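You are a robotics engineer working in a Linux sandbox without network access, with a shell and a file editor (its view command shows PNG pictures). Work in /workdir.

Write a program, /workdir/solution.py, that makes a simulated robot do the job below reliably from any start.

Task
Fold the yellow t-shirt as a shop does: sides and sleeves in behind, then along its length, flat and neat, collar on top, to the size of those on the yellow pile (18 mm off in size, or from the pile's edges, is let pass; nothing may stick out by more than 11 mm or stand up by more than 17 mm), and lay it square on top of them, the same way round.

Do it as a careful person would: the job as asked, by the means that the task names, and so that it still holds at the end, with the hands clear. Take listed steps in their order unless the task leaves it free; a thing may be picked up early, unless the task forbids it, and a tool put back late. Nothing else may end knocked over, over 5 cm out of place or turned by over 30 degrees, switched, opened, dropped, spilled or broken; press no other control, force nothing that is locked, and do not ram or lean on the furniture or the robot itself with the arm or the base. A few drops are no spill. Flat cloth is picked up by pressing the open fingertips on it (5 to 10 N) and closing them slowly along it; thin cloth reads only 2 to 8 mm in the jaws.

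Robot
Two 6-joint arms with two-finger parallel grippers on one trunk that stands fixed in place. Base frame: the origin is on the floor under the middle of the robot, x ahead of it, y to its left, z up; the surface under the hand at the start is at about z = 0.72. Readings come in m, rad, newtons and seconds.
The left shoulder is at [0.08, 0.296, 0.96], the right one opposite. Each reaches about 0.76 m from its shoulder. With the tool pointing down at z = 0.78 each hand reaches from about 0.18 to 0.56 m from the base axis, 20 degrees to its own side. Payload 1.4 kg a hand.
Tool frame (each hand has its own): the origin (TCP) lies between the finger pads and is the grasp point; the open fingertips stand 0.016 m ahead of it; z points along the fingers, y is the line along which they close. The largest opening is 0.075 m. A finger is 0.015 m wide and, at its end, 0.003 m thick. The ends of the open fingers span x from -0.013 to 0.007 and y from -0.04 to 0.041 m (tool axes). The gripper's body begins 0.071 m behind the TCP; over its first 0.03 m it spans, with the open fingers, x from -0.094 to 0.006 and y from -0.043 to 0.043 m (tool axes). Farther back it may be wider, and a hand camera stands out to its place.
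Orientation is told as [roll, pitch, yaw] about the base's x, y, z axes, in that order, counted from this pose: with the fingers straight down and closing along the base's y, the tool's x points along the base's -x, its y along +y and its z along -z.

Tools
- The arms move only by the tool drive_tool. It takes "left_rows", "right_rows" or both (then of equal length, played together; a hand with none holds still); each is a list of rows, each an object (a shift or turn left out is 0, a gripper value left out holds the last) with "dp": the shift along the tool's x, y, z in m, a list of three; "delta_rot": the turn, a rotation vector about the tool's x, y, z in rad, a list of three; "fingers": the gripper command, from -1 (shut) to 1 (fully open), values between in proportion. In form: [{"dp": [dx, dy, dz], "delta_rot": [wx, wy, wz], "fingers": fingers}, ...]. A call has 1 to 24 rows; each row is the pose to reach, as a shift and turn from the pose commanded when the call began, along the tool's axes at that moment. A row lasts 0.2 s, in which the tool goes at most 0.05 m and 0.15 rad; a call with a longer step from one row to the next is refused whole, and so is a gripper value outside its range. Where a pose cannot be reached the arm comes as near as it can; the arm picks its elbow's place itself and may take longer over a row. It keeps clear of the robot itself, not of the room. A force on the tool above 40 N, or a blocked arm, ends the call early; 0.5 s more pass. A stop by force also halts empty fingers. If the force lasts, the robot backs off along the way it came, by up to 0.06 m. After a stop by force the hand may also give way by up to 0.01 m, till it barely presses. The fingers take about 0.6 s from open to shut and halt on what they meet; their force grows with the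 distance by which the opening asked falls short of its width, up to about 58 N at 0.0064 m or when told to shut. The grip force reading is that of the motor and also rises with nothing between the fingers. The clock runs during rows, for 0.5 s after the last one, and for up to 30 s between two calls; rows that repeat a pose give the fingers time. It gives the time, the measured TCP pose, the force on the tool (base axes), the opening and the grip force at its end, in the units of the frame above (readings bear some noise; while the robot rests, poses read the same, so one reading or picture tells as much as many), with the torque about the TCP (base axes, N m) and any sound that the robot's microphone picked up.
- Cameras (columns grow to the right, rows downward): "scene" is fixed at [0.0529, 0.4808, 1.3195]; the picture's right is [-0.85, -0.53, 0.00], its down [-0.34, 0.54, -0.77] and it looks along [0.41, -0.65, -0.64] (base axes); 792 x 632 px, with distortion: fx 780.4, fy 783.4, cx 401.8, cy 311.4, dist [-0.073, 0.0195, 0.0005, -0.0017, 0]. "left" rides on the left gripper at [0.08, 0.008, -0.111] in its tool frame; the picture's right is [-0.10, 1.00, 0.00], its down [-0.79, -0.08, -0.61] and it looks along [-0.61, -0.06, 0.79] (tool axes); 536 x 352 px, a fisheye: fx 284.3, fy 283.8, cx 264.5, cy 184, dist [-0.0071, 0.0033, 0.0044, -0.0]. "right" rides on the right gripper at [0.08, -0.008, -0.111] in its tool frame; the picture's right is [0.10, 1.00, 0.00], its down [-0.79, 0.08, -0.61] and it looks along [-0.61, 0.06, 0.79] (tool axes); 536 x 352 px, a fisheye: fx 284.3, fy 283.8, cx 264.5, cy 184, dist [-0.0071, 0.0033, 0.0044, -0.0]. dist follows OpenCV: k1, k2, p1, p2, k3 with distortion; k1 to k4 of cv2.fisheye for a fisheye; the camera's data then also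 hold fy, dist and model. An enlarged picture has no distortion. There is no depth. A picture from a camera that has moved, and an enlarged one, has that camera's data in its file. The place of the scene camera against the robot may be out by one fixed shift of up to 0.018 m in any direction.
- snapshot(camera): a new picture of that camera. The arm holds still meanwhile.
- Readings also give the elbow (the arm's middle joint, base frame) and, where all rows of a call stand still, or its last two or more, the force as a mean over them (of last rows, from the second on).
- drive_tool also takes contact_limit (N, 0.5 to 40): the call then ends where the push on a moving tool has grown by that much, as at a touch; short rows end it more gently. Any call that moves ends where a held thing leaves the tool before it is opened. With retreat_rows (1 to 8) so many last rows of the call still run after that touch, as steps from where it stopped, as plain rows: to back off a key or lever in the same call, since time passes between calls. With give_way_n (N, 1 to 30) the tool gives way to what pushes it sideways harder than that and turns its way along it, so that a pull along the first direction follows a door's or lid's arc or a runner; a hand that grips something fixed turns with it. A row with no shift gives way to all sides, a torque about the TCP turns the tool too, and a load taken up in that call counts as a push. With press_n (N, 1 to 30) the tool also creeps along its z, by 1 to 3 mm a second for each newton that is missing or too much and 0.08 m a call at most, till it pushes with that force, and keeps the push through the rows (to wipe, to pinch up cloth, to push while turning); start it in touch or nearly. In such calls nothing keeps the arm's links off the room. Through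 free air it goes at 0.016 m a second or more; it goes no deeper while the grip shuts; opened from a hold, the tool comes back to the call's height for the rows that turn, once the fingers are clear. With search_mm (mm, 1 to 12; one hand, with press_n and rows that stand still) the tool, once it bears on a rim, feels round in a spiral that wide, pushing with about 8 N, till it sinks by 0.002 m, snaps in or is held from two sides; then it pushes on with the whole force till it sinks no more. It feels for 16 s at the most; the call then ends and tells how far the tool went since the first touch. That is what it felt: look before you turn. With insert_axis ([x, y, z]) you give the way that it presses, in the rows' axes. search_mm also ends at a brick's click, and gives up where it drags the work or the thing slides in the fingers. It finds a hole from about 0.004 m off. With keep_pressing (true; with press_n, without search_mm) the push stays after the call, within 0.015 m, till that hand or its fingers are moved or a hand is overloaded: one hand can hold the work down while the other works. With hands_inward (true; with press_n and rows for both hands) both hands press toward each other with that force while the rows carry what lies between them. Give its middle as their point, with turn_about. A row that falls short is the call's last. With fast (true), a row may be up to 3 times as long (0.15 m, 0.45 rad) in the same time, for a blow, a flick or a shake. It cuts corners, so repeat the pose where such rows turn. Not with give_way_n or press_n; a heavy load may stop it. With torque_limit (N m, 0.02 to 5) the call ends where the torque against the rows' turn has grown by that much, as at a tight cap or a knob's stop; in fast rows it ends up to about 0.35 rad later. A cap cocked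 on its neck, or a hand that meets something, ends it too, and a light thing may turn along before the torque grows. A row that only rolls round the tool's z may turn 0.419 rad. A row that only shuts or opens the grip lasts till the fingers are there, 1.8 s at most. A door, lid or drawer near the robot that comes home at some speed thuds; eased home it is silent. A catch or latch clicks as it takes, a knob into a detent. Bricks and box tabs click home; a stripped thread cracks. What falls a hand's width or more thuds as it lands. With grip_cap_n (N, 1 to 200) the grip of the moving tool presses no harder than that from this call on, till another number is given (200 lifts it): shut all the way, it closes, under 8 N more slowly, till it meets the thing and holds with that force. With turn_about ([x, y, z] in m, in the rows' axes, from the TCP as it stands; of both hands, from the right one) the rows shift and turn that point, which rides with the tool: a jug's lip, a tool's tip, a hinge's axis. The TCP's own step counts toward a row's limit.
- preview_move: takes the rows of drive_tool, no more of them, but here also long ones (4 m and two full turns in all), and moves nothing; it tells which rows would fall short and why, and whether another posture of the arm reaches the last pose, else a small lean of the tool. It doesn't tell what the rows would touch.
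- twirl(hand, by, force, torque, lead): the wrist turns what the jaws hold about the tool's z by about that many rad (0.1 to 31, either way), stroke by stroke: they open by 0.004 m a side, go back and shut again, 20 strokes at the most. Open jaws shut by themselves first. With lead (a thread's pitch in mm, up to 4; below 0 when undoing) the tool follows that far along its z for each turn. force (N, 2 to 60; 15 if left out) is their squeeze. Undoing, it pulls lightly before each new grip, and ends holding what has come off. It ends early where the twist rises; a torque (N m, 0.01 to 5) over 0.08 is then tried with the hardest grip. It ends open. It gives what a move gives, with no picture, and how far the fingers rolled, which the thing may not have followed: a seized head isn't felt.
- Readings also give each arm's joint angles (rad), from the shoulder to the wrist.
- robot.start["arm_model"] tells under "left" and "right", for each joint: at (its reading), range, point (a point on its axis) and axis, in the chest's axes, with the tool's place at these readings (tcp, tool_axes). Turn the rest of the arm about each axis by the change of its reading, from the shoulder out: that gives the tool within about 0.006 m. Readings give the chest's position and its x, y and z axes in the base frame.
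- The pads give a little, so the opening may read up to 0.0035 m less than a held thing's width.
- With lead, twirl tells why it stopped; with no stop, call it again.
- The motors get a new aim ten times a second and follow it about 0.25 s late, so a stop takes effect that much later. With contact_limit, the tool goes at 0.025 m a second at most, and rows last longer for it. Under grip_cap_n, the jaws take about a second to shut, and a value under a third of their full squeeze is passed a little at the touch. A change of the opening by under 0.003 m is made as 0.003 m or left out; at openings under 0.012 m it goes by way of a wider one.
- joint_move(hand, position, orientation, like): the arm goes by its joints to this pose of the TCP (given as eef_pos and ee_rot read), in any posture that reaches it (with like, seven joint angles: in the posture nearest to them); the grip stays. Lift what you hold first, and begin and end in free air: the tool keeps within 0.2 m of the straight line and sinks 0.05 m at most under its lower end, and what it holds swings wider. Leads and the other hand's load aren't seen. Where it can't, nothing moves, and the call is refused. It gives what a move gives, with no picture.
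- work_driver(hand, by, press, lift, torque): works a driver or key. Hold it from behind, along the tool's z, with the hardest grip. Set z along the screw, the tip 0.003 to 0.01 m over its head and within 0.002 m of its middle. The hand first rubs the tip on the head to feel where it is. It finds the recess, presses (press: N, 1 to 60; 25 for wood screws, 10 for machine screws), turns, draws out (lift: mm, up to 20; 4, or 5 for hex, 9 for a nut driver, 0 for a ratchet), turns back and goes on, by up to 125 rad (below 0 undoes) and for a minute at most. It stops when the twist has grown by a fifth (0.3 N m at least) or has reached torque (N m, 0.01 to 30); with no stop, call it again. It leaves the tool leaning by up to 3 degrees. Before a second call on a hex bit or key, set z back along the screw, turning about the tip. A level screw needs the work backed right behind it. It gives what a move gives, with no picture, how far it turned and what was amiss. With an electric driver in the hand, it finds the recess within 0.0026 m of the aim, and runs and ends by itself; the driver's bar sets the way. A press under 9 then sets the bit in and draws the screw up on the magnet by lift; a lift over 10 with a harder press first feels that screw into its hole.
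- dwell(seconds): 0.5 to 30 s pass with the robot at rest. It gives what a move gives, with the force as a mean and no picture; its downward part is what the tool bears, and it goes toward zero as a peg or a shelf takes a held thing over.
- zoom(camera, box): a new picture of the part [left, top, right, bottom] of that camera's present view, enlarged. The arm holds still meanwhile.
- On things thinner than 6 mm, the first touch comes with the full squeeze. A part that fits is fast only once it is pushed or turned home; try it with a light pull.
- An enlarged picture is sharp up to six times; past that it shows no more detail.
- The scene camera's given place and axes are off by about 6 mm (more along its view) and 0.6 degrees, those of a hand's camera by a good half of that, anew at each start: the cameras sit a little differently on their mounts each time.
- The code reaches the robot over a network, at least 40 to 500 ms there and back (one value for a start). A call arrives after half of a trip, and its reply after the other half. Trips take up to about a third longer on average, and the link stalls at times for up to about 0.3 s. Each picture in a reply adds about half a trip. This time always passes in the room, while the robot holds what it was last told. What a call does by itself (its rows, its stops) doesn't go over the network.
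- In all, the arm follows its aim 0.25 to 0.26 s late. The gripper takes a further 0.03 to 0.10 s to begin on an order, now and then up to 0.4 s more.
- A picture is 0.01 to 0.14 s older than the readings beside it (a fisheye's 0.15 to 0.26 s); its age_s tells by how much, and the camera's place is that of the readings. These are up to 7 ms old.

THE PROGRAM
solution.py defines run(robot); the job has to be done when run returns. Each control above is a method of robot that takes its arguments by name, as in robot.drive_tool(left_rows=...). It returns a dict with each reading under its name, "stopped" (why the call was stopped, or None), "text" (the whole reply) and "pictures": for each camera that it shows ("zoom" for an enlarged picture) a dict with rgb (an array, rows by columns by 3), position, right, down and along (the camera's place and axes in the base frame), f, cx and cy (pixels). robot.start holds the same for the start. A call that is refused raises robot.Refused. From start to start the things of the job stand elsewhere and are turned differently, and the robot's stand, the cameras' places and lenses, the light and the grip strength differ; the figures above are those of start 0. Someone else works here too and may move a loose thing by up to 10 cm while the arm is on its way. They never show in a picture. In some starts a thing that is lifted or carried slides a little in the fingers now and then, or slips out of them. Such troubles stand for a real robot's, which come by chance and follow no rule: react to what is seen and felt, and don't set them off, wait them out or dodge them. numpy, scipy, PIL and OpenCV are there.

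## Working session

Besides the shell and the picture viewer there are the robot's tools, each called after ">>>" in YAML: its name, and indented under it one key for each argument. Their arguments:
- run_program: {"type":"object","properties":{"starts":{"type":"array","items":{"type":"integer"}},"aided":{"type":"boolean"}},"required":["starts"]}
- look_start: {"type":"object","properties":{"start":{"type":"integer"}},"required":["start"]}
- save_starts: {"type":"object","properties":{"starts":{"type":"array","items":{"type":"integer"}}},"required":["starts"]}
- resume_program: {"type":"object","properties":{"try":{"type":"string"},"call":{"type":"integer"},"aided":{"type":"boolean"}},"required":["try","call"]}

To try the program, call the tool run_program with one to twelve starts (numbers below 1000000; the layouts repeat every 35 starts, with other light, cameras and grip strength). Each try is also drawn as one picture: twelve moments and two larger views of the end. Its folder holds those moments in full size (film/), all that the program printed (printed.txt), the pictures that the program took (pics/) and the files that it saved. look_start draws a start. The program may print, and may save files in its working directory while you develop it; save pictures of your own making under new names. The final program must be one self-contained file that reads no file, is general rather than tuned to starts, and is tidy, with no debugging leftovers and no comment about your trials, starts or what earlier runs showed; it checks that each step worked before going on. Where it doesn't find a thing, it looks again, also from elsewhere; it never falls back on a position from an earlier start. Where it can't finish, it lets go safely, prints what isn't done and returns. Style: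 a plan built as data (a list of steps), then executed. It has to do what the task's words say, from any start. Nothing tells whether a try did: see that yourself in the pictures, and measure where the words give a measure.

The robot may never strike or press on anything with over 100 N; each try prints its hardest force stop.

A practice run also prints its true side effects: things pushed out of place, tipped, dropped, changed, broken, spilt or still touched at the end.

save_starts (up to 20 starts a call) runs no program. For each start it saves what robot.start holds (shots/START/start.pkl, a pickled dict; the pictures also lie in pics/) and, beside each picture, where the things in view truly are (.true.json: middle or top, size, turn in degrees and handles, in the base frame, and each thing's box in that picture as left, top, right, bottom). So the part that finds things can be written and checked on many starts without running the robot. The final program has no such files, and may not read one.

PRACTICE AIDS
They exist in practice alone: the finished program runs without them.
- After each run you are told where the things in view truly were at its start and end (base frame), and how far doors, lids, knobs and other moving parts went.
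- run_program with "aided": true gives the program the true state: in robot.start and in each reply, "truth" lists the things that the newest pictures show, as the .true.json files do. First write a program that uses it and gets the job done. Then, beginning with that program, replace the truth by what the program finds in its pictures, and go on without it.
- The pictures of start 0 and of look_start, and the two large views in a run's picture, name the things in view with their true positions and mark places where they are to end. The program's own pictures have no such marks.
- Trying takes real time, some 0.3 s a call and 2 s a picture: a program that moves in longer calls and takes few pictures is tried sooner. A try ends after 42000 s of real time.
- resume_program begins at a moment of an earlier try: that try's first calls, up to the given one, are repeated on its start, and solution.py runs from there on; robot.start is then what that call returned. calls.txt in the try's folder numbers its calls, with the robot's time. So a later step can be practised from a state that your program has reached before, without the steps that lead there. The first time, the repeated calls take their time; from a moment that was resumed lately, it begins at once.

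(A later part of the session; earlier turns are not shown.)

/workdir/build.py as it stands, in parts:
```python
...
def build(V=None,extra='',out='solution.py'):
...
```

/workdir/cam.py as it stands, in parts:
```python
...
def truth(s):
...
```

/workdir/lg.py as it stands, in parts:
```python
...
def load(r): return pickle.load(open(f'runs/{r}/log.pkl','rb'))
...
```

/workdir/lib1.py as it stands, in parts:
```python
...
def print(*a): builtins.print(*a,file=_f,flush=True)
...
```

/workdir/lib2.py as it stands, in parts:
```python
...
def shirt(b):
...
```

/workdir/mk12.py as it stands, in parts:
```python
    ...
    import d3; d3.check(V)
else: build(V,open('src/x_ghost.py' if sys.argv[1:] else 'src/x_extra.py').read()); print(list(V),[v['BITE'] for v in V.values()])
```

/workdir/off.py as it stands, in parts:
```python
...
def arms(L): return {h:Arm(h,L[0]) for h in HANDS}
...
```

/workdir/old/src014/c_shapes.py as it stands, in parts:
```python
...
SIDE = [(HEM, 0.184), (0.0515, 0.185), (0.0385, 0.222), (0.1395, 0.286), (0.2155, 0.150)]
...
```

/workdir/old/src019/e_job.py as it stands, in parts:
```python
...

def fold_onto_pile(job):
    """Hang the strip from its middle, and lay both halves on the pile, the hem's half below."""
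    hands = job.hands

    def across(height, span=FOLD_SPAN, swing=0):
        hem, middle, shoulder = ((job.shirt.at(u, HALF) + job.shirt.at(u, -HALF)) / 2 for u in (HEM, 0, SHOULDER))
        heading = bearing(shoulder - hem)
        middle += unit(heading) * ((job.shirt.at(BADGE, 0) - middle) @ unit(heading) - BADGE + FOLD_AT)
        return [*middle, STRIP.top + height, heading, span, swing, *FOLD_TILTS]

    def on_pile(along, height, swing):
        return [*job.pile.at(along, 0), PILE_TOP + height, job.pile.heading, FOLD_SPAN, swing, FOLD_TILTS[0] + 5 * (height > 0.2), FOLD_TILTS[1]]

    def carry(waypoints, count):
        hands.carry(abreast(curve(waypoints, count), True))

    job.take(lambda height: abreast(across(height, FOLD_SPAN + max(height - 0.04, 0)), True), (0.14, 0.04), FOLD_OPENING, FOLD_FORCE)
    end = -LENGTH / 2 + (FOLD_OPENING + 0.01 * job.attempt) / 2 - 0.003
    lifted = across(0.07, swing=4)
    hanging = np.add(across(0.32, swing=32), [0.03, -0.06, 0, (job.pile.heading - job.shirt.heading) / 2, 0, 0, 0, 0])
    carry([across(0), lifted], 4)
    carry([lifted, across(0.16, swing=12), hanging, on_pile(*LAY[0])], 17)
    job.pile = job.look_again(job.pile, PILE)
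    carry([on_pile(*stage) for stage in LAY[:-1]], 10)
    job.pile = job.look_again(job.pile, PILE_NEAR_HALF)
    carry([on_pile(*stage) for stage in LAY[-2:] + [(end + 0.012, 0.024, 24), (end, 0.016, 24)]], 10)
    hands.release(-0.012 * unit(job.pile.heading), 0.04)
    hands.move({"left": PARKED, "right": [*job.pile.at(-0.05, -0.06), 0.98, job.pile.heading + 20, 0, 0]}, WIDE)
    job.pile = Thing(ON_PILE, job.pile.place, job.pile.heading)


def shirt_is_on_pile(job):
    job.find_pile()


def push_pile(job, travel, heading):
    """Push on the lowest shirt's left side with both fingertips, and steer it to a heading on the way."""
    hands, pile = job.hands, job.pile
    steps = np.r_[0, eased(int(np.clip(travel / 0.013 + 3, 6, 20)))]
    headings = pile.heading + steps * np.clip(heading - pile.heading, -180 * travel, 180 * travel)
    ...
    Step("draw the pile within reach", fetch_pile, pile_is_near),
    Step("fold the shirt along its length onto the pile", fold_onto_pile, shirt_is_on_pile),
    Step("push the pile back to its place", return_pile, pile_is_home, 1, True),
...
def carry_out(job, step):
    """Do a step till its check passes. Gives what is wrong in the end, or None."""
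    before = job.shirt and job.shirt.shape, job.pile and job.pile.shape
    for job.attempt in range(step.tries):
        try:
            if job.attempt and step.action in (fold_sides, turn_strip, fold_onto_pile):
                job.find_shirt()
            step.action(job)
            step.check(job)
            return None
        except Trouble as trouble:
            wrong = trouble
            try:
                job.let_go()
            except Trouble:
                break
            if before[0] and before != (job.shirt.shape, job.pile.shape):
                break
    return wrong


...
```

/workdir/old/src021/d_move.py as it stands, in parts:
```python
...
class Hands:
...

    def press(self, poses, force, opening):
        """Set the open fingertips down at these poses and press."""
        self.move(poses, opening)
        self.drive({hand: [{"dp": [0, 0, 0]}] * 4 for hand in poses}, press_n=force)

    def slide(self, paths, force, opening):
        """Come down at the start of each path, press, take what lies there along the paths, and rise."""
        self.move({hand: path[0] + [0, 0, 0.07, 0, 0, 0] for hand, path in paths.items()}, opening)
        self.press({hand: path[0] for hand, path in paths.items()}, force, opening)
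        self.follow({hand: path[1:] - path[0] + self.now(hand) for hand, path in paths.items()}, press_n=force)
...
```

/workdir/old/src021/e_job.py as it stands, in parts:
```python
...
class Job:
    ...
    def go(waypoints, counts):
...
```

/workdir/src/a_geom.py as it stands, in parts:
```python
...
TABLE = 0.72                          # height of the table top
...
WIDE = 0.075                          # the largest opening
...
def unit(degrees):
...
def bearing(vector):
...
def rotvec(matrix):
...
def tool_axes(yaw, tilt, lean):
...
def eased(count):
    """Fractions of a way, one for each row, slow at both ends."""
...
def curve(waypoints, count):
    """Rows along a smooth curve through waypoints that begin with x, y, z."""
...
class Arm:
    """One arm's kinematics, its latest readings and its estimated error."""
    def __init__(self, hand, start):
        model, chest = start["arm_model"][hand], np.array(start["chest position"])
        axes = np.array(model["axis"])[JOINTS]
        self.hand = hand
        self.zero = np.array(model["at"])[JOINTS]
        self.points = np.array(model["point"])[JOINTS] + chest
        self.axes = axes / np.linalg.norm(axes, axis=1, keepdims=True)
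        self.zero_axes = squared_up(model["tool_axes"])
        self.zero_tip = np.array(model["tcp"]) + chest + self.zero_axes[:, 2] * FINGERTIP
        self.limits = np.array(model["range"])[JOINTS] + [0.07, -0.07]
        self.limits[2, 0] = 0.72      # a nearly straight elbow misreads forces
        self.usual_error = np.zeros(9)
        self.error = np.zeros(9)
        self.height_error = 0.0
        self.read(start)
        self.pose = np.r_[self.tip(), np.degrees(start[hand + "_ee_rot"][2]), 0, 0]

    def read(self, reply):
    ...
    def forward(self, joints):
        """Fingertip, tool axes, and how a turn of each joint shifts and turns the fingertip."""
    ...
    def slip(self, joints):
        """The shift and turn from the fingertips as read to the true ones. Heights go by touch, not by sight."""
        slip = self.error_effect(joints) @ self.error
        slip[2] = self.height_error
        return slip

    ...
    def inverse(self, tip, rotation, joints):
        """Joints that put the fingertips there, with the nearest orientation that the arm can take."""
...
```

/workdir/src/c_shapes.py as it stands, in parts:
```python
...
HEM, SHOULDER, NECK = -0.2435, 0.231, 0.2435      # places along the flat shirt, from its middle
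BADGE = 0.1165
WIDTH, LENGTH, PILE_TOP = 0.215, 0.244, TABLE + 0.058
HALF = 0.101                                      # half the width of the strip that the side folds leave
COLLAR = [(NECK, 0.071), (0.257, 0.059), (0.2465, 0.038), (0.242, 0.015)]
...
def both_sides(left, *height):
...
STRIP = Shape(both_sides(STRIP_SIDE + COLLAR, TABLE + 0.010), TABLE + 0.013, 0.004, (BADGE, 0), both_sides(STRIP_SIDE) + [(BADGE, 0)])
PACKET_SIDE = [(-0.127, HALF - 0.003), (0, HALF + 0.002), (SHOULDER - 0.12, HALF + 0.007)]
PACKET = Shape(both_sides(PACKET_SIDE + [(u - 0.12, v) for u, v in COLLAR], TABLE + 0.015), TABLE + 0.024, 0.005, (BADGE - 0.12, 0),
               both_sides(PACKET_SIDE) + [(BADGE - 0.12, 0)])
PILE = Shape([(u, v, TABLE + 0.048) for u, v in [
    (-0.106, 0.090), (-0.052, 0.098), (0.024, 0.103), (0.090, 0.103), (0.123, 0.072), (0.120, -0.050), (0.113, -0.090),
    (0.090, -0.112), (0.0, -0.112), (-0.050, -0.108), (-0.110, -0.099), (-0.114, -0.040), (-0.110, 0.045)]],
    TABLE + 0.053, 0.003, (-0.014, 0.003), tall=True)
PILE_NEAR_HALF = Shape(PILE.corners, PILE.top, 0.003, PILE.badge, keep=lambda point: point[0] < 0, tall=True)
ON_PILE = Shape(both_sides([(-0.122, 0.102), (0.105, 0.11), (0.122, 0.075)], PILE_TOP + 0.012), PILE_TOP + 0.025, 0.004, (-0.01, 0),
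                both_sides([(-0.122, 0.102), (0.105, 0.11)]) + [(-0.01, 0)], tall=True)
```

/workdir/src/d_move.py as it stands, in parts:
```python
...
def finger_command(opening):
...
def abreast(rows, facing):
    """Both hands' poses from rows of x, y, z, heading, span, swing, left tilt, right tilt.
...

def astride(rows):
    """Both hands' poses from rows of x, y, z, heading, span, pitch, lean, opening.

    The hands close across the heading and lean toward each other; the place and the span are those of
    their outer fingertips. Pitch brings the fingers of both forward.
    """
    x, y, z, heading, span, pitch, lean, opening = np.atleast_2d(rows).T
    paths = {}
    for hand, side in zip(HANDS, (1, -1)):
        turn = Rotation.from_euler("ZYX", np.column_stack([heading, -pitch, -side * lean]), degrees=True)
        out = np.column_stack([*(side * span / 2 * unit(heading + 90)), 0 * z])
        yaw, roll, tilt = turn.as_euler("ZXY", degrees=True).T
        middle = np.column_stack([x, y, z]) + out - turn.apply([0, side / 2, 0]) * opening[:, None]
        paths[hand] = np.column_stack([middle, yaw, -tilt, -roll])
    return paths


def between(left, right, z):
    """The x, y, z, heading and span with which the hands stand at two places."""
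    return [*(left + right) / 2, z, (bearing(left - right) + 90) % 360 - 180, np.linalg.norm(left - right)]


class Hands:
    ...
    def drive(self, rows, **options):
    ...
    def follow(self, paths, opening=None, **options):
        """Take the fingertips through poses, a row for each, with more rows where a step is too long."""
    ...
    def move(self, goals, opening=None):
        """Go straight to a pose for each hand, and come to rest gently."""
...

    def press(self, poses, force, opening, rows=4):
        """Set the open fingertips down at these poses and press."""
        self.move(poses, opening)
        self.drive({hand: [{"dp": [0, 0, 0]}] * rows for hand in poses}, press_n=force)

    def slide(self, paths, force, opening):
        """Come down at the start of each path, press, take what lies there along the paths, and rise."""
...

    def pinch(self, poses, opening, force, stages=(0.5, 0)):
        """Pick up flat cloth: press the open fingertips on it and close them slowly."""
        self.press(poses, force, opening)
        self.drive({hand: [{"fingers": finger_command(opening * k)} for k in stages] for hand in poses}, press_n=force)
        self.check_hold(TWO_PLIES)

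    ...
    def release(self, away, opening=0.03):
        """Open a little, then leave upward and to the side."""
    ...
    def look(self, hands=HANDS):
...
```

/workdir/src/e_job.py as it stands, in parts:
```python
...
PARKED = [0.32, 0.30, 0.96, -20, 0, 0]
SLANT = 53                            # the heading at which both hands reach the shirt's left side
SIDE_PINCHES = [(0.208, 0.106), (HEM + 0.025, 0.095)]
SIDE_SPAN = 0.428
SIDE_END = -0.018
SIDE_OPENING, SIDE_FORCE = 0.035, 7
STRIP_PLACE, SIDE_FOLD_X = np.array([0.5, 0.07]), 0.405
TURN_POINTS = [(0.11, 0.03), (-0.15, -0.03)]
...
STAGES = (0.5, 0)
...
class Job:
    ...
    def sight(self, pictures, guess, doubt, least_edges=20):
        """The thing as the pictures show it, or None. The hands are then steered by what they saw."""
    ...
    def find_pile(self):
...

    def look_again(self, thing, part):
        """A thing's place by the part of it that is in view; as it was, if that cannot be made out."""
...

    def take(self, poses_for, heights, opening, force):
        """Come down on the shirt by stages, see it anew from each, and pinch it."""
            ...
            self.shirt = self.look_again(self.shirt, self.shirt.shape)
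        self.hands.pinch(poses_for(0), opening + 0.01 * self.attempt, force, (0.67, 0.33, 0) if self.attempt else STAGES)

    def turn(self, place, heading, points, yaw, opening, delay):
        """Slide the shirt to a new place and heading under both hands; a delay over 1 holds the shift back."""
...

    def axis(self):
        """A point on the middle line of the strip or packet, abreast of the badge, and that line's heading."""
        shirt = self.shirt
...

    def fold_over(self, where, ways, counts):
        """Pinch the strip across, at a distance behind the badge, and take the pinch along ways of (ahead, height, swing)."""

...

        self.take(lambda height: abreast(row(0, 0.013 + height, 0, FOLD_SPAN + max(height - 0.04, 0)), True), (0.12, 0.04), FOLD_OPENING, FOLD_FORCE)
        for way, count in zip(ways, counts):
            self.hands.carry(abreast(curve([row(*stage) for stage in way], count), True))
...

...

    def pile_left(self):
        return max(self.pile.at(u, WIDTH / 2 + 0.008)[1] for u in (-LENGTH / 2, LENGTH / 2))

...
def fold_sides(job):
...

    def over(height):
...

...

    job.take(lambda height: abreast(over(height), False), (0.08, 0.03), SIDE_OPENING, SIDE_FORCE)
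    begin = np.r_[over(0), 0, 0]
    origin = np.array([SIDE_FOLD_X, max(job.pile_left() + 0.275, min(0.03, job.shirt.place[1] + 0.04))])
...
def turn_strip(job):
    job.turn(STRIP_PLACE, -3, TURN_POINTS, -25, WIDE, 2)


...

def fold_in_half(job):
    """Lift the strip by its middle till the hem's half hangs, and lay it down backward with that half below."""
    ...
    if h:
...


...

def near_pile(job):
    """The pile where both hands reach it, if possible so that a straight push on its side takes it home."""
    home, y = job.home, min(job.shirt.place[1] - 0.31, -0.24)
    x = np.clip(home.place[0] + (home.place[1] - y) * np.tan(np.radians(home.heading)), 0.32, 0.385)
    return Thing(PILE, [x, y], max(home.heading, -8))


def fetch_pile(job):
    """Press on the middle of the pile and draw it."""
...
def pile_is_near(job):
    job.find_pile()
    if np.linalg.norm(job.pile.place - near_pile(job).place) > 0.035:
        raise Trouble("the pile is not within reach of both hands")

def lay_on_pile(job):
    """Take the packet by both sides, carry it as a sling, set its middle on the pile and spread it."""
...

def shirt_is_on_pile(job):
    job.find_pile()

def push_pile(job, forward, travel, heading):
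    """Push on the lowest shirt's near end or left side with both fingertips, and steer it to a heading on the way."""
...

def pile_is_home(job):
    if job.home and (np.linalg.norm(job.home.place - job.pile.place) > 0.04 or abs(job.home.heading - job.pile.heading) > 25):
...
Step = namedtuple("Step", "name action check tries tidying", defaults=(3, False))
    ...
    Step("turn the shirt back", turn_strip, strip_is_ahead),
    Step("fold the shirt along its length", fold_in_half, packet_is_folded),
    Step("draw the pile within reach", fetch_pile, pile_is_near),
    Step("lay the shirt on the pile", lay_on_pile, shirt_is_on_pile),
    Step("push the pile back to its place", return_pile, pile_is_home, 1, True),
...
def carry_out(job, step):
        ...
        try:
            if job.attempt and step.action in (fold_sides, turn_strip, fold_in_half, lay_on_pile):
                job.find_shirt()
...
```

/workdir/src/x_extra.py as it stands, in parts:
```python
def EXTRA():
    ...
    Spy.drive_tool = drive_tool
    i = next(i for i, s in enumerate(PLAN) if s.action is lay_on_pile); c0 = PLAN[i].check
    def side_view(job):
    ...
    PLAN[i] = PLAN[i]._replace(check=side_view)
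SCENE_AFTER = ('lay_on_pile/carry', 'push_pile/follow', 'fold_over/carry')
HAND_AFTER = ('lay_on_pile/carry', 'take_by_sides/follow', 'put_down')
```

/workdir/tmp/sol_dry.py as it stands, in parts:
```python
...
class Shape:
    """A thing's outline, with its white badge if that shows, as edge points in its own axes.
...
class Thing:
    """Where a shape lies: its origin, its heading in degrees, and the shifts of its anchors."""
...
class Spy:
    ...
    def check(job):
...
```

View /workdir/v/m.jpg

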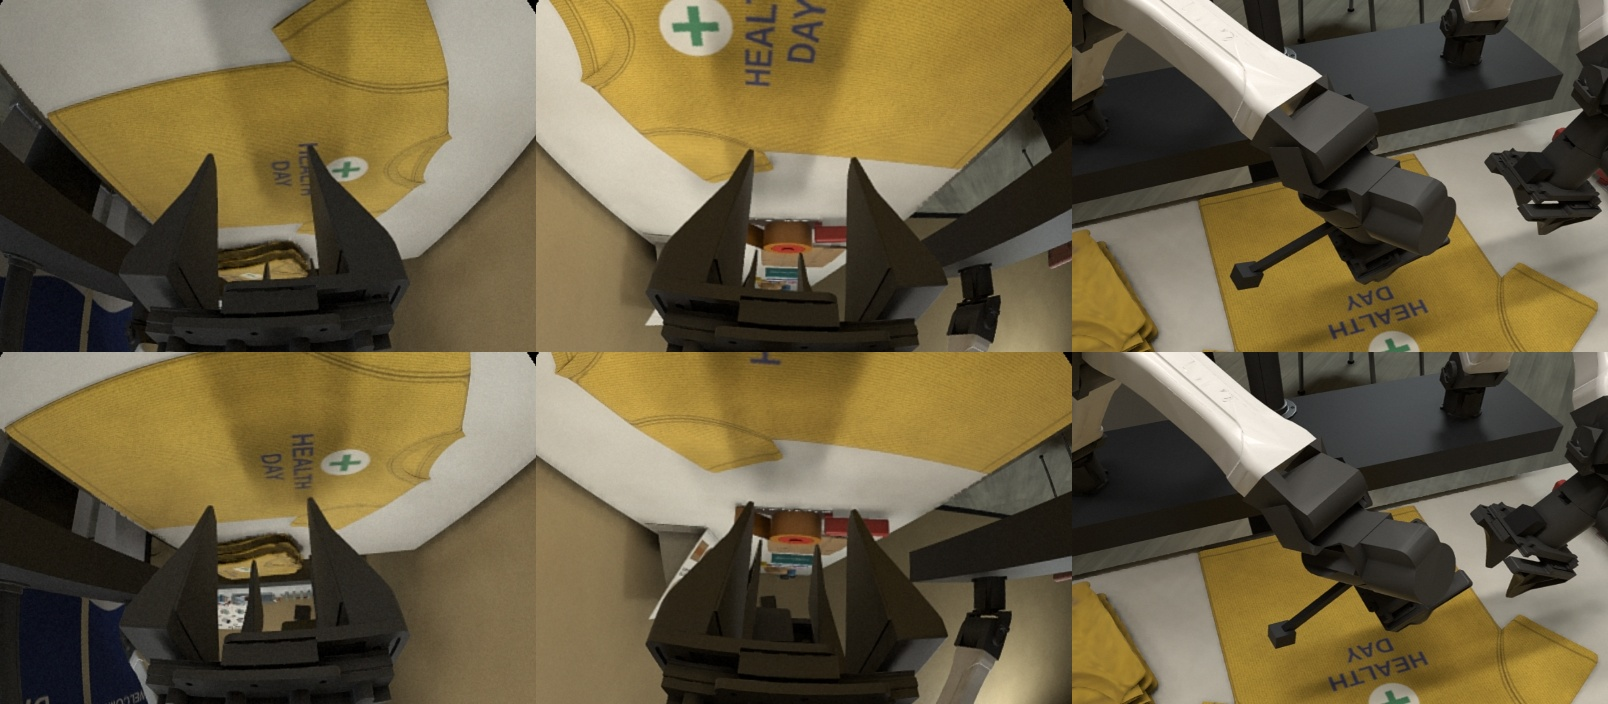

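```bash
cd /workdir && python - <<'EOF'
from cam import *
for s in range(35):
    T=truth(s); sh=[t for t in T if 'neck' in t][0]; g=[t for t in T if 'tape' in t['name']]; p=max((t for t in T if t['name'].startswith('folded')),key=lambda t:t['centre'][2],default=None)
    o=[t['name'] for t in T if 'shirt' not in t['name'] and 'tape' not in t['name']]
    print(s,sh['centre'][:2],'pile',p and (p['centre'][:2],p['yaw']+90),'gun',g and (g[0]['centre'][:2],g[0]['size'],g[0]['yaw'],g[0]['foot_top_z'][1]),o)
EOF
cat dry.py | head -60
```

```text
0 [0.469, 0.071] pile ([0.345, -0.345], -3.0) gun ([0.364, 0.514], [0.307, 0.125, 0.058], 10.0, 0.778) []
1 [0.46, 0.001] pile ([0.438, -0.461], -5.0) gun ([0.364, 0.414], [0.307, 0.125, 0.058], 10.0, 0.778) []
2 [0.48, 0.045] pile ([0.418, -0.409], -5.0) gun [] []
3 [0.506, -0.073] pile ([0.475, -0.548], 2.0) gun ([0.414, 0.364], [0.307, 0.125, 0.058], 10.0, 0.778) []
4 [0.434, 0.064] pile ([0.31, -0.403], 0.0) gun ([0.364, 0.464], [0.307, 0.125, 0.058], 10.0, 0.778) []
5 [0.42, -0.006] pile ([0.328, -0.399], 14.0) gun ([0.364, 0.464], [0.307, 0.125, 0.058], 10.0, 0.778) []
6 [0.437, 0.103] pile ([0.469, -0.378], 5.0) gun [] []
7 [0.52, 0.118] pile ([0.405, -0.291], -6.0) gun ([0.414, 0.564], [0.307, 0.125, 0.058], 10.0, 0.778) []
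8 [0.539, 0.093] pile ([0.352, -0.369], 3.0) gun ([0.414, 0.514], [0.307, 0.125, 0.058], 10.0, 0.778) []
9 [0.504, 0.095] pile None gun ([0.414, 0.514], [0.307, 0.125, 0.058], 10.0, 0.778) []
10 [0.497, -0.004] pile ([0.416, -0.48], -1.0) gun ([0.364, 0.414], [0.307, 0.125, 0.058], 10.0, 0.778) []
11 [0.467, 0.023] pile ([0.359, -0.447], -1.0) gun ([0.364, 0.464], [0.307, 0.125, 0.058], 10.0, 0.778) []
12 [0.479, -0.027] pile ([0.442, -0.472], 9.0) gun [] []
13 [0.471, -0.071] pile ([0.343, -0.514], 14.0) gun ([0.364, 0.364], [0.307, 0.125, 0.058], 10.0, 0.778) []
14 [0.466, 0.065] pile ([0.336, -0.34], -2.0) gun ([0.364, 0.514], [0.307, 0.125, 0.058], 10.0, 0.778) []
15 [0.473, -0.069] pile ([0.333, -0.498], -2.0) gun ([0.364, 0.364], [0.307, 0.125, 0.058], 10.0, 0.778) []
16 [0.458, 0.095] pile ([0.355, -0.312], 16.0) gun ([0.364, 0.564], [0.307, 0.125, 0.058], 10.0, 0.778) []
17 [0.449, 0.065] pile ([0.325, -0.448], -4.0) gun ([0.364, 0.464], [0.307, 0.125, 0.058], 10.0, 0.778) []
18 [0.468, 0.053] pile ([0.326, -0.405], -4.0) gun ([0.364, 0.464], [0.307, 0.125, 0.058], 10.0, 0.778) []
19 [0.417, -0.001] pile ([0.347, -0.449], 14.0) gun ([0.364, 0.414], [0.307, 0.125, 0.058], 10.0, 0.778) []
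20 [0.466, 0.045] pile ([0.366, -0.451], 2.0) gun ([0.364, 0.464], [0.307, 0.125, 0.058], 10.0, 0.778) []
21 [0.468, 0.095] pile ([0.433, -0.379], 3.0) gun ([0.364, 0.514], [0.307, 0.125, 0.058], 10.0, 0.778) []
22 [0.483, 0.021] pile ([0.315, -0.384], -10.0) gun ([0.364, 0.464], [0.307, 0.125, 0.058], 10.0, 0.778) []
23 [0.48, 0.047] pile ([0.354, -0.401], 11.0) gun ([0.364, 0.464], [0.307, 0.125, 0.058], 10.0, 0.778) []
24 [0.443, 0.09] pile ([0.357, -0.349], -14.0) gun ([0.364, 0.514], [0.307, 0.125, 0.058], 10.0, 0.778) []
25 [0.455, 0.025] pile ([0.365, -0.403], 8.0) gun [] []
26 [0.481, 0.152] pile ([0.483, -0.343], 4.0) gun ([0.414, 0.564], [0.307, 0.125, 0.058], 10.0, 0.778) []
27 [0.475, 0.024] pile ([0.383, -0.418], -3.0) gun ([0.364, 0.464], [0.307, 0.125, 0.058], 10.0, 0.778) []
28 [0.487, 0.04] pile ([0.314, -0.41], -6.0) gun ([0.364, 0.464], [0.307, 0.125, 0.058], 10.0, 0.778) []
29 [0.428, 0.082] pile None gun ([0.364, 0.514], [0.307, 0.125, 0.058], 10.0, 0.778) []
30 [0.475, -0.042] pile ([0.396, -0.445], -16.0) gun [] []
31 [0.522, 0.096] pile ([0.37, -0.311], -5.0) gun ([0.414, 0.514], [0.307, 0.125, 0.058], 10.0, 0.778) []
32 [0.45, 0.039] pile ([0.321, -0.368], -7.0) gun ([0.364, 0.464], [0.307, 0.125, 0.058], 10.0, 0.778) []
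33 [0.492, 0.098] pile ([0.353, -0.329], 3.0) gun ([0.414, 0.514], [0.307, 0.125, 0.058], 10.0, 0.778) []
34 [0.439, 0.097] pile ([0.316, -0.333], -6.0) gun ([0.364, 0.514], [0.307, 0.125, 0.058], 10.0, 0.778) []
"""kinematic dry run of solution.py, with rendered stand-in pictures taken from the job's own belief"""
import pickle,numpy as np,sys,os,time
from scipy.spatial.transform import Rotation as Rot
from cam import truth
def dry(start,path='/workdir/solution.py',verbose=False):
    T=truth(start); os.chdir('/workdir/tmp'); G={}; exec(open(path).read(),G); R0=G['TOOL_DOWN']
    class Fake:
        class Refused(Exception): pass
        def __init__(s):
            s.start=pickle.load(open(f'/workdir/shots/{start}/start.pkl','rb')); s.start['truth']=T; s.st={k:v for k,v in s.start.items() if k not in('pictures','arm_model')}
            s.A={h:G['Arm'](h,s.start) for h in('left','right')}; s.worst=[]
        def drive_tool(s,**a):
            n=None
            for h in('left','right'):
                rows=a.get(h+'_rows')
                if not rows: continue
                assert 1<=len(rows)<=24 and n in(None,len(rows)); n=len(rows); A=s.A[h]; q=A.joints
                p=np.array(s.st[h+'_eef_pos']);R=Rot.from_euler('xyz',s.st[h+'_ee_rot']).as_matrix()@R0; lp=np.zeros(3);lw=np.zeros(3)
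                for r in rows:
                    dp=np.array(r.get('dp',[0,0,0.]));w=np.array(r.get('delta_rot',[0,0,0.]))
                    if np.linalg.norm(dp-lp)>.05 or max(np.linalg.norm(w-lw),(Rot.from_rotvec(lw).inv()*Rot.from_rotvec(w)).magnitude())>.15: print('!!! step too long',h,np.linalg.norm(dp-lp),np.linalg.norm(w-lw))
                    lp,lw=dp,w
                    if 'fingers' in r: assert -1<=r['fingers']<=1; s.st[h+'_opening']=max((r['fingers']+1)/2*.075,.003)
                    R1=R@Rot.from_rotvec(w).as_matrix(); tip=p+R@dp+R1[:,2]*.016; q=A.inverse(tip,R1,q); t1,R2,_=A.forward(q)
                    if np.linalg.norm(t1-tip)>.002: print('  short',h,np.round(tip,3),round(np.linalg.norm(t1-tip)*1e3))
                s.st[h+'_eef_pos']=list(p+R@dp); s.st[h+'_ee_rot']=list(Rot.from_matrix(R1@R0).as_euler('xyz')); j=np.zeros(7); j[G['JOINTS']]=q; s.st[h+'_joint angles']=list(j); A.read(s.st)
            s.st['clock']+=.2*n+.5
            return {**s.st,'stopped':None,'text':''}
        def dwell(s,seconds): s.st['clock']+=seconds; return {**s.st,'stopped':None,'text':''}
        def snapshot(s,camera): s.st['clock']+=.17; return {**s.st,'pictures':{camera:s.start['pictures'][camera]},'truth':None}
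    sh=next(t for t in T if 'neck' in t); c=np.array(sh['own_corners'])[:,:2]; o=(c[0]+c[1])/2; hd=G['bearing'](np.array(sh['neck'][:2])-o)
    pl=max((t for t in T if t['name'].startswith('folded')),key=lambda t:t['centre'][2],default={'centre':[.45,-.54,.77],'yaw':-80}); Thing=G['Thing']; seen=set()
    def search(pictures,shape,area,headings):
        if shape not in seen and shape is G['FLAT']: seen.add(shape); return Thing(shape,o-G['unit'](hd)*G['HEM'],hd)
        if shape not in seen and shape is G['PILE']: seen.add(shape); return Thing(shape,pl['centre'][:2],pl['yaw']+90)
        return Thing(shape,[(area[0]+area[1])/2,(area[2]+area[3])/2],np.mean(headings))
    def fit(pictures,guess,*a,**k): guess.edge_count,guess.agreement=300,1.; return guess
    G['search']=search; G['_fit0' if '_fit0' in G else 'fit']=fit
    F=Fake(); t0=time.process_time(); G['run'](F); print(start,'clock',round(F.st['clock']),'cpu',round(time.process_time()-t0,1)); os.chdir('/workdir')
if __name__=='__main__':
    for s in sys.argv[1:]: dry(int(s))
```

```bash
cd /workdir && python - <<'EOF'
import re
s=open('src/e_job.py').read()
def cut(a,b,new=''):
    global s
    i=s.index(a); j=s.index(b,i); s=s[:i]+new+s[j:]
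cut('SIDE_PINCHES =','SIDE_SPAN','SIDE_PINCHES = [(0.208, 0.101), (HEM + 0.025, 0.101)]\n')
cut('STRIP_PLACE, SIDE','STAGES','''STRIP_PLACE, SIDE_FOLD_X = np.array([0.44, 0.115]), 0.405
TURN_POINTS, TURN_YAW = [(0.115, 0.06), (-0.105, -0.06)], -45
NEAR_PILE_Y = -0.2
FOLD_AT = -0.013
FOLD_SPAN, FOLD_TILT, FOLD_OPENING, FOLD_FORCE = 0.10, 34, 0.05, 12
HANG_TILT = 0
FOLD_VIEW = dict(height=0.13, span=0.17, tilt=22)
LAY = [(0.133, 0.29, 45), (0.128, 0.235, 42), (-0.002, 0.125, 33), (-0.072, 0.055, 26), (-0.1, 0.024, 24), (-0.112, 0.016, 24)]
''')
cut('    def take(self','    def turn(self','''    def pinch(self, poses, opening, force):
        """Pinch the shirt; wider and more slowly if that has failed before."""
        self.hands.pinch(poses, opening + 0.01 * self.attempt, force, (0.67, 0.33, 0) if self.attempt else STAGES)

''')
cut('    def fold_over','    def pile_left')
s=s.replace('''    job.take(lambda height: abreast(over(height), False), (0.08, 0.03), SIDE_OPENING, SIDE_FORCE)
''','''    for height in 0.08, 0.03:
        hands.move(abreast(over(height), False))
        job.shirt = job.look_again(job.shirt)
    job.pinch(abreast(over(0), False), SIDE_OPENING, SIDE_FORCE)
''')
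cut('    def look_again','    def pinch','''    def look_again(self, thing):
        """A thing as both hands see it from where they are; as it was, if it cannot be made out."""
        return self.sight(self.hands.look(), thing, 0.03) or thing

''')
s=s.replace('TURN_POINTS, -25, WIDE','TURN_POINTS, TURN_YAW, WIDE').replace('of the strip or packet','of the strip')
cut('def fold_in_half','def fetch_pile','''def near_pile(job):
    """The pile where both hands reach it, turned so that a straight push on its side takes it home."""
    home = job.home
    place = np.array([np.clip(home.place[0] + (home.place[1] - NEAR_PILE_Y) * np.tan(np.radians(home.heading)), 0.39, 0.43), NEAR_PILE_Y])
    return Thing(PILE, place, np.clip(bearing(home.place - place) + 90, -12, 12))


''')
s=s.replace('near_pile(job).place) > 0.035','near_pile(job).place) > 0.025')
cut('def lay_on_pile','def shirt_is_on_pile','''def fold_onto_pile(job):
    """Hang the strip from its middle, and lay both halves on the pile, the hem's half below.

    Both are looked at from the same pose of the hands, so that the cameras' errors cancel."""
    hands = job.hands

    def on_strip(height, swing=0, span=FOLD_SPAN, tilt=FOLD_TILT):
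        point, heading = job.axis()
        return [*(point + (FOLD_AT - BADGE) * unit(heading)), STRIP.top + height, heading, span, swing, tilt, tilt]

    def on_pile(along, height, swing=0, span=FOLD_SPAN, tilt=FOLD_TILT):
        return [*job.pile.at(along + PILE_MIDDLE[0], PILE_MIDDLE[1]), PILE_TOP + height, job.pile.heading, span, swing, tilt, tilt]

    def carry(waypoints, count):
        hands.carry(abreast(curve(waypoints, count), True))

    hands.move(abreast(on_pile(-0.03, **FOLD_VIEW), True), FOLD_OPENING)
    job.pile = job.look_again(job.pile)
    errors_at_pile = [arm.error for arm in hands.arms.values()]
    hands.move(abreast(on_strip(**FOLD_VIEW), True))
    job.shirt = job.look_again(job.shirt)
    hands.move(abreast(on_strip(0.04), True))
    job.pinch(abreast(on_strip(0), True), FOLD_OPENING, FOLD_FORCE)
    tilt = FOLD_TILT + HANG_TILT
    lifted = on_strip(0.07, 4, tilt=FOLD_TILT + HANG_TILT / 4)
    hanging = np.add(on_strip(0.32, 32, tilt=tilt), [0.03, -0.06, 0, (job.pile.heading - job.shirt.heading) / 2, 0, 0, 0, 0])
    lay = [on_pile(*stage, tilt=FOLD_TILT + HANG_TILT * min(stage[1] / 0.125, 1)) for stage in LAY]
    carry([on_strip(0), lifted], 4)
    for arm, error in zip(hands.arms.values(), errors_at_pile):
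        arm.error = error
    carry([lifted, on_strip(0.16, 12, tilt=tilt), hanging, lay[0]], 17)
    carry(lay[:3], 10)
    carry(lay[2:], 10)
    hands.release(-0.012 * unit(job.pile.heading), 0.04)
    hands.move({"left": PARKED, "right": [*job.pile.at(-0.05, -0.06), 0.98, job.pile.heading + 20, 0, 0]}, WIDE)
    job.pile = Thing(ON_PILE, job.pile.place, job.pile.heading)


''')
cut('def push_pile','def pile_is_home','''def push_pile(job, travel, heading, slant):
    """Push on the lowest shirt's left side with both fingertips, and steer it to a heading on the way.

    With a slant the push goes that many degrees forward of straight across, through the pile's middle."""
    hands, pile = job.hands, job.pile
    steps = np.r_[0, eased(int(np.clip(travel / 0.014 + 3, 6, 20)))]
    headings = pile.heading + steps * np.clip(heading - pile.heading, -150 * travel, 150 * travel)
    ways = unit(headings - 90 + slant).T
    places = pile.at(*PILE_MIDDLE) + np.cumsum(ways * np.diff(steps, prepend=0)[:, None], 0) * travel

    def at(i, back=0, z=TABLE + 0.009):
        return [*(places[i] - ways[i] * ((WIDTH / 2 - 0.004) / np.cos(np.radians(slant)) + back)), z, headings[i] + 90, -15, 0]

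    hands.move({"right": at(0, 0.045, 0.88)}, WIDE)
    hands.move({"right": at(0, 0.045)})
    hands.follow({"right": [at(0, 0.03), at(0, 0.015)] + [at(i) for i in range(len(steps))]})
    hands.follow({"right": curve([at(-1), at(-1, 0.03, TABLE + 0.02), at(-1, 0.04, 0.88)], 7)})
    job.pile = Thing(pile.shape, pile.place + places[-1] - places[0], headings[-1])


def return_pile(job):
    """Push the pile home by stages, turning it toward the way that it has to go."""
    if job.home is None:
        return
    job.hands.move({"left": PARKED})
    for _ in range(4):
        way = job.home.place - job.pile.place
        distance, square = np.linalg.norm(way), bearing(way) + 90
        if distance < 0.02 or abs(square - job.pile.heading) > 55:
            break
        heading = np.clip(square, job.home.heading - 12, job.home.heading + 12) if distance > 0.08 else job.pile.heading
        slant = np.clip(square - (heading + job.pile.heading) / 2, -22, 22)
        push_pile(job, distance if distance < 0.17 else min(distance - 0.09, 0.17), heading, slant)
        job.find_pile()


''')
s=s.replace('''    Step("fold the shirt along its length", fold_in_half, packet_is_folded),
''','').replace('Step("lay the shirt on the pile", lay_on_pile,','Step("fold the shirt along its length onto the pile", fold_onto_pile,').replace('fold_in_half, lay_on_pile)','fold_onto_pile)')
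open('src/e_job.py','w').write(s)

s=open('src/d_move.py').read()
cut('def astride','def between')
cut('    def press(self','    def slide','''    def press(self, poses, force, opening):
        """Set the open fingertips down at these poses and press straight down. Gives the options that go on pressing."""
        self.move(poses, opening)
        down = np.mean([self.arms[hand].rotation.T @ [0, 0, -1] for hand in poses], 0)
        pressing = {"press_n": force, "insert_axis": (down / np.linalg.norm(down)).tolist()} if plumb else {"press_n": force}
        self.drive({hand: [{"dp": [0, 0, 0]}] * 4 for hand in poses}, **pressing)
        return pressing

''')
s=s.replace('def press(self, poses, force, opening):','def press(self, poses, force, opening, plumb=False):')
s=s.replace('def pinch(self, poses, opening, force, stages=(0.5, 0)):','def pinch(self, poses, opening, force, stages, plumb):').replace('''        self.press(poses, force, opening)
        self.drive({hand: [{"fingers": finger_command(opening * k)} for k in stages] for hand in poses}, press_n=force)''','''        pressing = self.press(poses, force, opening, plumb)
        self.drive({hand: [{"fingers": finger_command(opening * k)} for k in stages] for hand in poses}, **pressing)''')
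open('src/d_move.py','w').write(s)
s=open('src/e_job.py').read()
s=s.replace('def pinch(self, poses, opening, force):','def pinch(self, poses, opening, force, plumb=False):').replace('else STAGES)','else STAGES, plumb)').replace('FOLD_OPENING, FOLD_FORCE)\n    tilt','FOLD_OPENING, FOLD_FORCE, True)\n    tilt')
open('src/e_job.py','w').write(s)
s=open('src/a_geom.py').read()
s=s.replace('        self.height_error = 0.0\n','').replace('slip[2] = self.height_error','slip[2] = 0')
open('src/a_geom.py','w').write(s)
s=open('src/c_shapes.py').read()
cut('PACKET_SIDE =','PILE = Shape'); cut('PILE_NEAR_HALF','ON_PILE','PILE_MIDDLE = (0.005, -0.005)\n')
s=s.replace('''ON_PILE = Shape(both_sides([(-0.122, 0.102), (0.105, 0.11), (0.122, 0.075)], PILE_TOP + 0.012), PILE_TOP + 0.025, 0.004, (-0.01, 0),
                both_sides([(-0.122, 0.102), (0.105, 0.11)]) + [(-0.01, 0)], tall=True)''','''ON_PILE = Shape(both_sides([(-0.122, 0.098), (0.105, 0.11), (0.122, 0.075)], PILE_TOP + 0.012), PILE_TOP + 0.025, 0.004, (-0.01, 0),
                both_sides([(-0.122, 0.098), (0.105, 0.11)]) + [(-0.01, 0)], tall=True)''')
open('src/c_shapes.py','w').write(s)
s=open('src/x_extra.py').read()
s=s.replace('is lay_on_pile','is fold_onto_pile'); cut('SCENE_AFTER = ','HAND_AFTER = ',"SCENE_AFTER = ('fold_onto_pile/carry', 'push_pile/follow')\n"); s=s[:s.index("HAND_AFTER = ")]+"HAND_AFTER = ('fold_onto_pile/carry',)\n"
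open('src/x_extra.py','w').write(s)
EOF
cat > mk13.py <<'EOF'
from build import *
import sys
S=[5,3,4,26,7,13,16,30,9,29,34,8]; V={}
N=[(.208,.101),(-.2185,.101)]; Z=[(.208,.107),(-.2185,.110)]
for i,s in enumerate(S):
    span,tilt=[(.08,38),(.10,34),(.12,30)][i%3]
    V[s]=dict(FOLD_SPAN=span,FOLD_TILT=tilt,HANG_TILT=[0,15][i//3%2],SIDE_PINCHES=[N,Z][i//6])
if sys.argv[1:]==['dry']:
    import d3; d3.check(V)
else: build(V,open('src/x_ghost.py' if sys.argv[1:] else 'src/x_extra.py').read()); print(list(V))
EOF
python mk13.py dry
```

```text
5 5 clock 155 cpu 2.7 []
     ORI right return_pile/push_pile/move/follow/<genexpr>/_aims 12 [ 4.6e-01 -7.0e-02  8.8e-01  7.8e+01 -1.5e+01  0.0e+00]
     ORI right return_pile/push_pile/move/follow/<genexpr>/_aims 33 [ 4.6e-01 -7.0e-02  8.0e-01  7.8e+01 -1.5e+01  0.0e+00]
3 3 clock 177 cpu 2.6 []
     ORI right turn_shirt/find_shirt/find/move/follow/<genexpr>/_aims 28 [ 0.42 -0.54  0.96  2.77  0.    0.  ]
     ORI left turn_shirt/turn/slide/move/follow/<genexpr>/_aims 26 [  0.61   0.08   0.8  -48.14   0.     0.  ]
     ORI left turn_shirt/turn/slide/press/move/follow/<genexpr>/_aims 25 [  0.61   0.08   0.79 -48.14   0.     0.  ]
     ORI left turn_shirt/turn/slide/follow/<genexpr>/_aims 23 [  0.61   0.09   0.73 -47.05   0.     0.  ]
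     ORI right fetch_pile/slide/move/follow/<genexpr>/_aims 17 [ 0.43 -0.55  0.96  2.    0.    0.  ]
     ORI right return_pile/find_pile/find/move/follow/<genexpr>/_aims 12 [ 0.43 -0.55  0.99  7.37  0.    0.  ]
4 4 clock 154 cpu 2.2 []
     ORI right return_pile/push_pile/move/follow/<genexpr>/_aims 9 [ 4.5e-01 -7.0e-02  8.8e-01  7.8e+01 -1.5e+01  0.0e+00]
26 26 clock 136 cpu 2.1 []
     ORI right turn_shirt/turn/slide/move/follow/<genexpr>/_aims 11 [ 0.5  -0.03  0.8  13.    0.    0.  ]
     ORI right side_is_in_reach/find_shirt/find/move/follow/<genexpr>/_aims 10 [ 0.5  -0.03  0.8  13.16  0.    0.  ]
     ORI right fold_onto_pile/carry/carry/follow/<genexpr>/_aims 9 [  0.44  -0.24   0.9  102.    53.    33.  ]
     ORI right fold_onto_pile/carry/carry/follow/<genexpr>/_aims 9 [  0.44  -0.24   0.9  102.    52.68  32.66]
7 7 clock 135 cpu 3.1 []
     ORI left turn_shirt/turn/slide/move/follow/<genexpr>/_aims 15 [  0.61   0.28   0.8  -43.44   0.     0.  ]
     ORI left turn_shirt/turn/slide/press/move/follow/<genexpr>/_aims 15 [  0.61   0.28   0.79 -43.44   0.     0.  ]
     ORI left turn_shirt/turn/slide/follow/<genexpr>/_aims 13 [  0.61   0.29   0.73 -42.33   0.     0.  ]
     ORI right turn_shirt/turn/slide/move/follow/<genexpr>/_aims 10 [ 0.5  -0.03  0.8  13.    0.    0.  ]
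     ORI right side_is_in_reach/find_shirt/find/move/follow/<genexpr>/_aims 9 [ 0.5  -0.03  0.8  13.16  0.    0.  ]
13 13 clock 159 cpu 3.4 []
     ORI left turn_shirt/turn/slide/move/follow/<genexpr>/_aims 16 [  0.56   0.09   0.8  -43.14   0.     0.  ]
     ORI left turn_shirt/turn/slide/press/move/follow/<genexpr>/_aims 16 [  0.56   0.09   0.79 -43.14   0.     0.  ]
     ORI left turn_shirt/turn/slide/follow/<genexpr>/_aims 14 [  0.56   0.1    0.73 -42.04   0.     0.  ]
16 16 clock 136 cpu 3.2 []
     ORI right return_pile/push_pile/move/follow/<genexpr>/_aims 13 [ 4.6e-01 -7.0e-02  8.8e-01  7.8e+01 -1.5e+01  0.0e+00]
     ORI right return_pile/push_pile/move/follow/<genexpr>/_aims 10 [ 4.6e-01 -7.0e-02  8.7e-01  7.8e+01 -1.5e+01  0.0e+00]
30 30 clock 156 cpu 3.7 []
     ORI left turn_shirt/turn/slide/move/follow/<genexpr>/_aims 15 [  0.57   0.12   0.8  -43.67   0.     0.  ]
     ORI left turn_shirt/turn/slide/press/move/follow/<genexpr>/_aims 14 [  0.57   0.12   0.79 -43.67   0.     0.  ]
     ORI left turn_shirt/turn/slide/follow/<genexpr>/_aims 12 [  0.57   0.13   0.73 -42.55   0.     0.  ]
     ORI left fold_onto_pile/carry/carry/follow/<genexpr>/_aims 13 [  0.57  -0.17   1.07 -97.9   34.   -45.  ]
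     ORI left fold_onto_pile/carry/carry/follow/<genexpr>/_aims 12 [  0.57  -0.17   1.06 -97.9   34.   -44.69]
     ORI right return_pile/push_pile/move/follow/<genexpr>/_aims 13 [ 4.50e-01 -6.00e-02  8.80e-01  8.21e+01 -1.50e+01  0.00e+00]
     ORI right return_pile/push_pile/move/follow/<genexpr>/_aims 35 [ 4.50e-01 -6.00e-02  8.00e-01  8.21e+01 -1.50e+01  0.00e+00]
9 9 clock 176 cpu 3.9 []
     ORI left turn_shirt/turn/slide/move/follow/<genexpr>/_aims 10 [  0.58   0.27   0.8  -36.86   0.     0.  ]
     ORI left turn_shirt/turn/slide/press/move/follow/<genexpr>/_aims 9 [  0.58   0.27   0.79 -36.86   0.     0.  ]
     ORI right return_pile/find_pile/find/move/follow/<genexpr>/_aims 9 [ 0.4  -0.55  0.99 10.    0.    0.  ]
29 29 clock 176 cpu 3.6 []
     ORI right return_pile/find_pile/find/move/follow/<genexpr>/_aims 9 [ 0.4  -0.55  0.99 10.    0.    0.  ]
34 34 clock 136 cpu 2.5 []
     ORI right return_pile/push_pile/move/follow/<genexpr>/_aims 14 [ 4.6e-01 -7.0e-02  8.8e-01  7.8e+01 -1.5e+01  0.0e+00]
     ORI right return_pile/push_pile/move/follow/<genexpr>/_aims 10 [ 4.6e-01 -7.0e-02  8.7e-01  7.8e+01 -1.5e+01  0.0e+00]
8 8 clock 153 cpu 2.5 []
     ORI left turn_shirt/turn/slide/move/follow/<genexpr>/_aims 16 [  0.61   0.26   0.8  -40.65   0.     0.  ]
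     ORI left turn_shirt/turn/slide/press/move/follow/<genexpr>/_aims 16 [  0.61   0.26   0.79 -40.65   0.     0.  ]
     ORI left turn_shirt/turn/slide/follow/<genexpr>/_aims 14 [  0.61   0.26   0.73 -39.6    0.     0.  ]
```

```bash
cd /workdir && python - <<'EOF'
from off import *
exec(open('src/d_move.py').read())
S=pickle.load(open('shots/5/start.pkl','rb')); a=Arm('right',S); np.set_printoptions(precision=2)
print(a.limits.T)
for x,y,yaw in ((.46,-.07,78),(.44,-.07,78),(.42,-.07,85),(.40,-.06,90),(.36,-.06,100)):
  q=a.zero
  for z in (.88,.84,.80,.76,.73):
    R=tool_axes(yaw,-15,0); q=a.inverse(np.r_[x,y,z],R,q); t,A,_=a.forward(q); print(x,y,yaw,z,q,round(np.degrees(np.linalg.norm(rotvec(R@A.T))),1),np.linalg.norm(t-[x,y,z]).round(3))
EOF
```

```text
[[-2.51 -1.47  0.72 -1.47  0.1  -1.99]
 [ 2.95  1.99  2.98  1.47  3.04  1.99]]
0.46 -0.07 78 0.88 [ 0.68  1.    0.72  1.47  1.78 -0.87] 13.5 0.002
0.46 -0.07 78 0.84 [ 0.68  1.09  0.72  1.47  1.77 -1.06] 22.3 0.004
0.46 -0.07 78 0.8 [ 0.67  1.17  0.72  1.47  1.71 -1.32] 36.9 0.006
0.46 -0.07 78 0.76 [ 0.65  1.25  0.72  1.29  1.74 -0.72] 4.7 0.0
0.46 -0.07 78 0.73 [ 0.65  1.31  0.72  1.23  1.74 -0.71] 4.3 0.0
0.44 -0.07 78 0.88 [ 0.65  0.99  0.72  1.47  1.72 -0.53] 14.4 0.003
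0.44 -0.07 78 0.84 [ 0.68  1.09  0.72  1.47  1.74 -0.71] 4.3 0.0
0.44 -0.07 78 0.8 [ 0.67  1.18  0.72  1.41  1.74 -0.68] 2.2 0.0
0.44 -0.07 78 0.76 [ 0.67  1.26  0.72  1.35  1.74 -0.68] 1.1 0.0
0.44 -0.07 78 0.73 [ 0.67  1.32  0.72  1.29  1.74 -0.67] 0.8 0.0
0.42 -0.07 85 0.88 [ 0.72  0.93  0.87  1.47  1.76 -0.77] 4.0 0.0
0.42 -0.07 85 0.84 [ 0.72  1.05  0.81  1.47  1.75 -0.75] 0.0 0.0
0.42 -0.07 85 0.8 [ 0.72  1.08  0.91  1.34  1.75 -0.75] 0.0 0.0
0.42 -0.07 85 0.76 [ 0.72  1.14  0.97  1.23  1.75 -0.75] 0.0 0.0
0.42 -0.07 85 0.73 [ 0.72  1.19  0.98  1.16  1.75 -0.75] 0.0 0.0
0.4 -0.06 90 0.88 [ 0.77  0.9   0.93  1.47  1.76 -0.79] 1.8 0.0
0.4 -0.06 90 0.84 [ 0.77  0.97  0.98  1.38  1.76 -0.78] 0.0 0.0
0.4 -0.06 90 0.8 [ 0.77  1.01  1.06  1.26  1.76 -0.78] 0.0 0.0
0.4 -0.06 90 0.76 [ 0.77  1.07  1.11  1.15  1.76 -0.78] 0.0 0.0
0.4 -0.06 90 0.73 [ 0.77  1.13  1.12  1.08  1.76 -0.78] 0.0 0.0
0.36 -0.06 100 0.88 [ 0.86  0.74  1.23  1.35  1.77 -0.87] 0.0 0.0
0.36 -0.06 100 0.84 [ 0.86  0.77  1.32  1.21  1.77 -0.87] 0.0 0.0
0.36 -0.06 100 0.8 [ 0.86  0.83  1.39  1.09  1.77 -0.87] 0.0 0.0
0.36 -0.06 100 0.76 [ 0.86  0.91  1.42  0.98  1.77 -0.87] 0.0 0.0
0.36 -0.06 100 0.73 [ 0.86  0.97  1.44  0.9   1.77 -0.87] 0.0 0.0
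```

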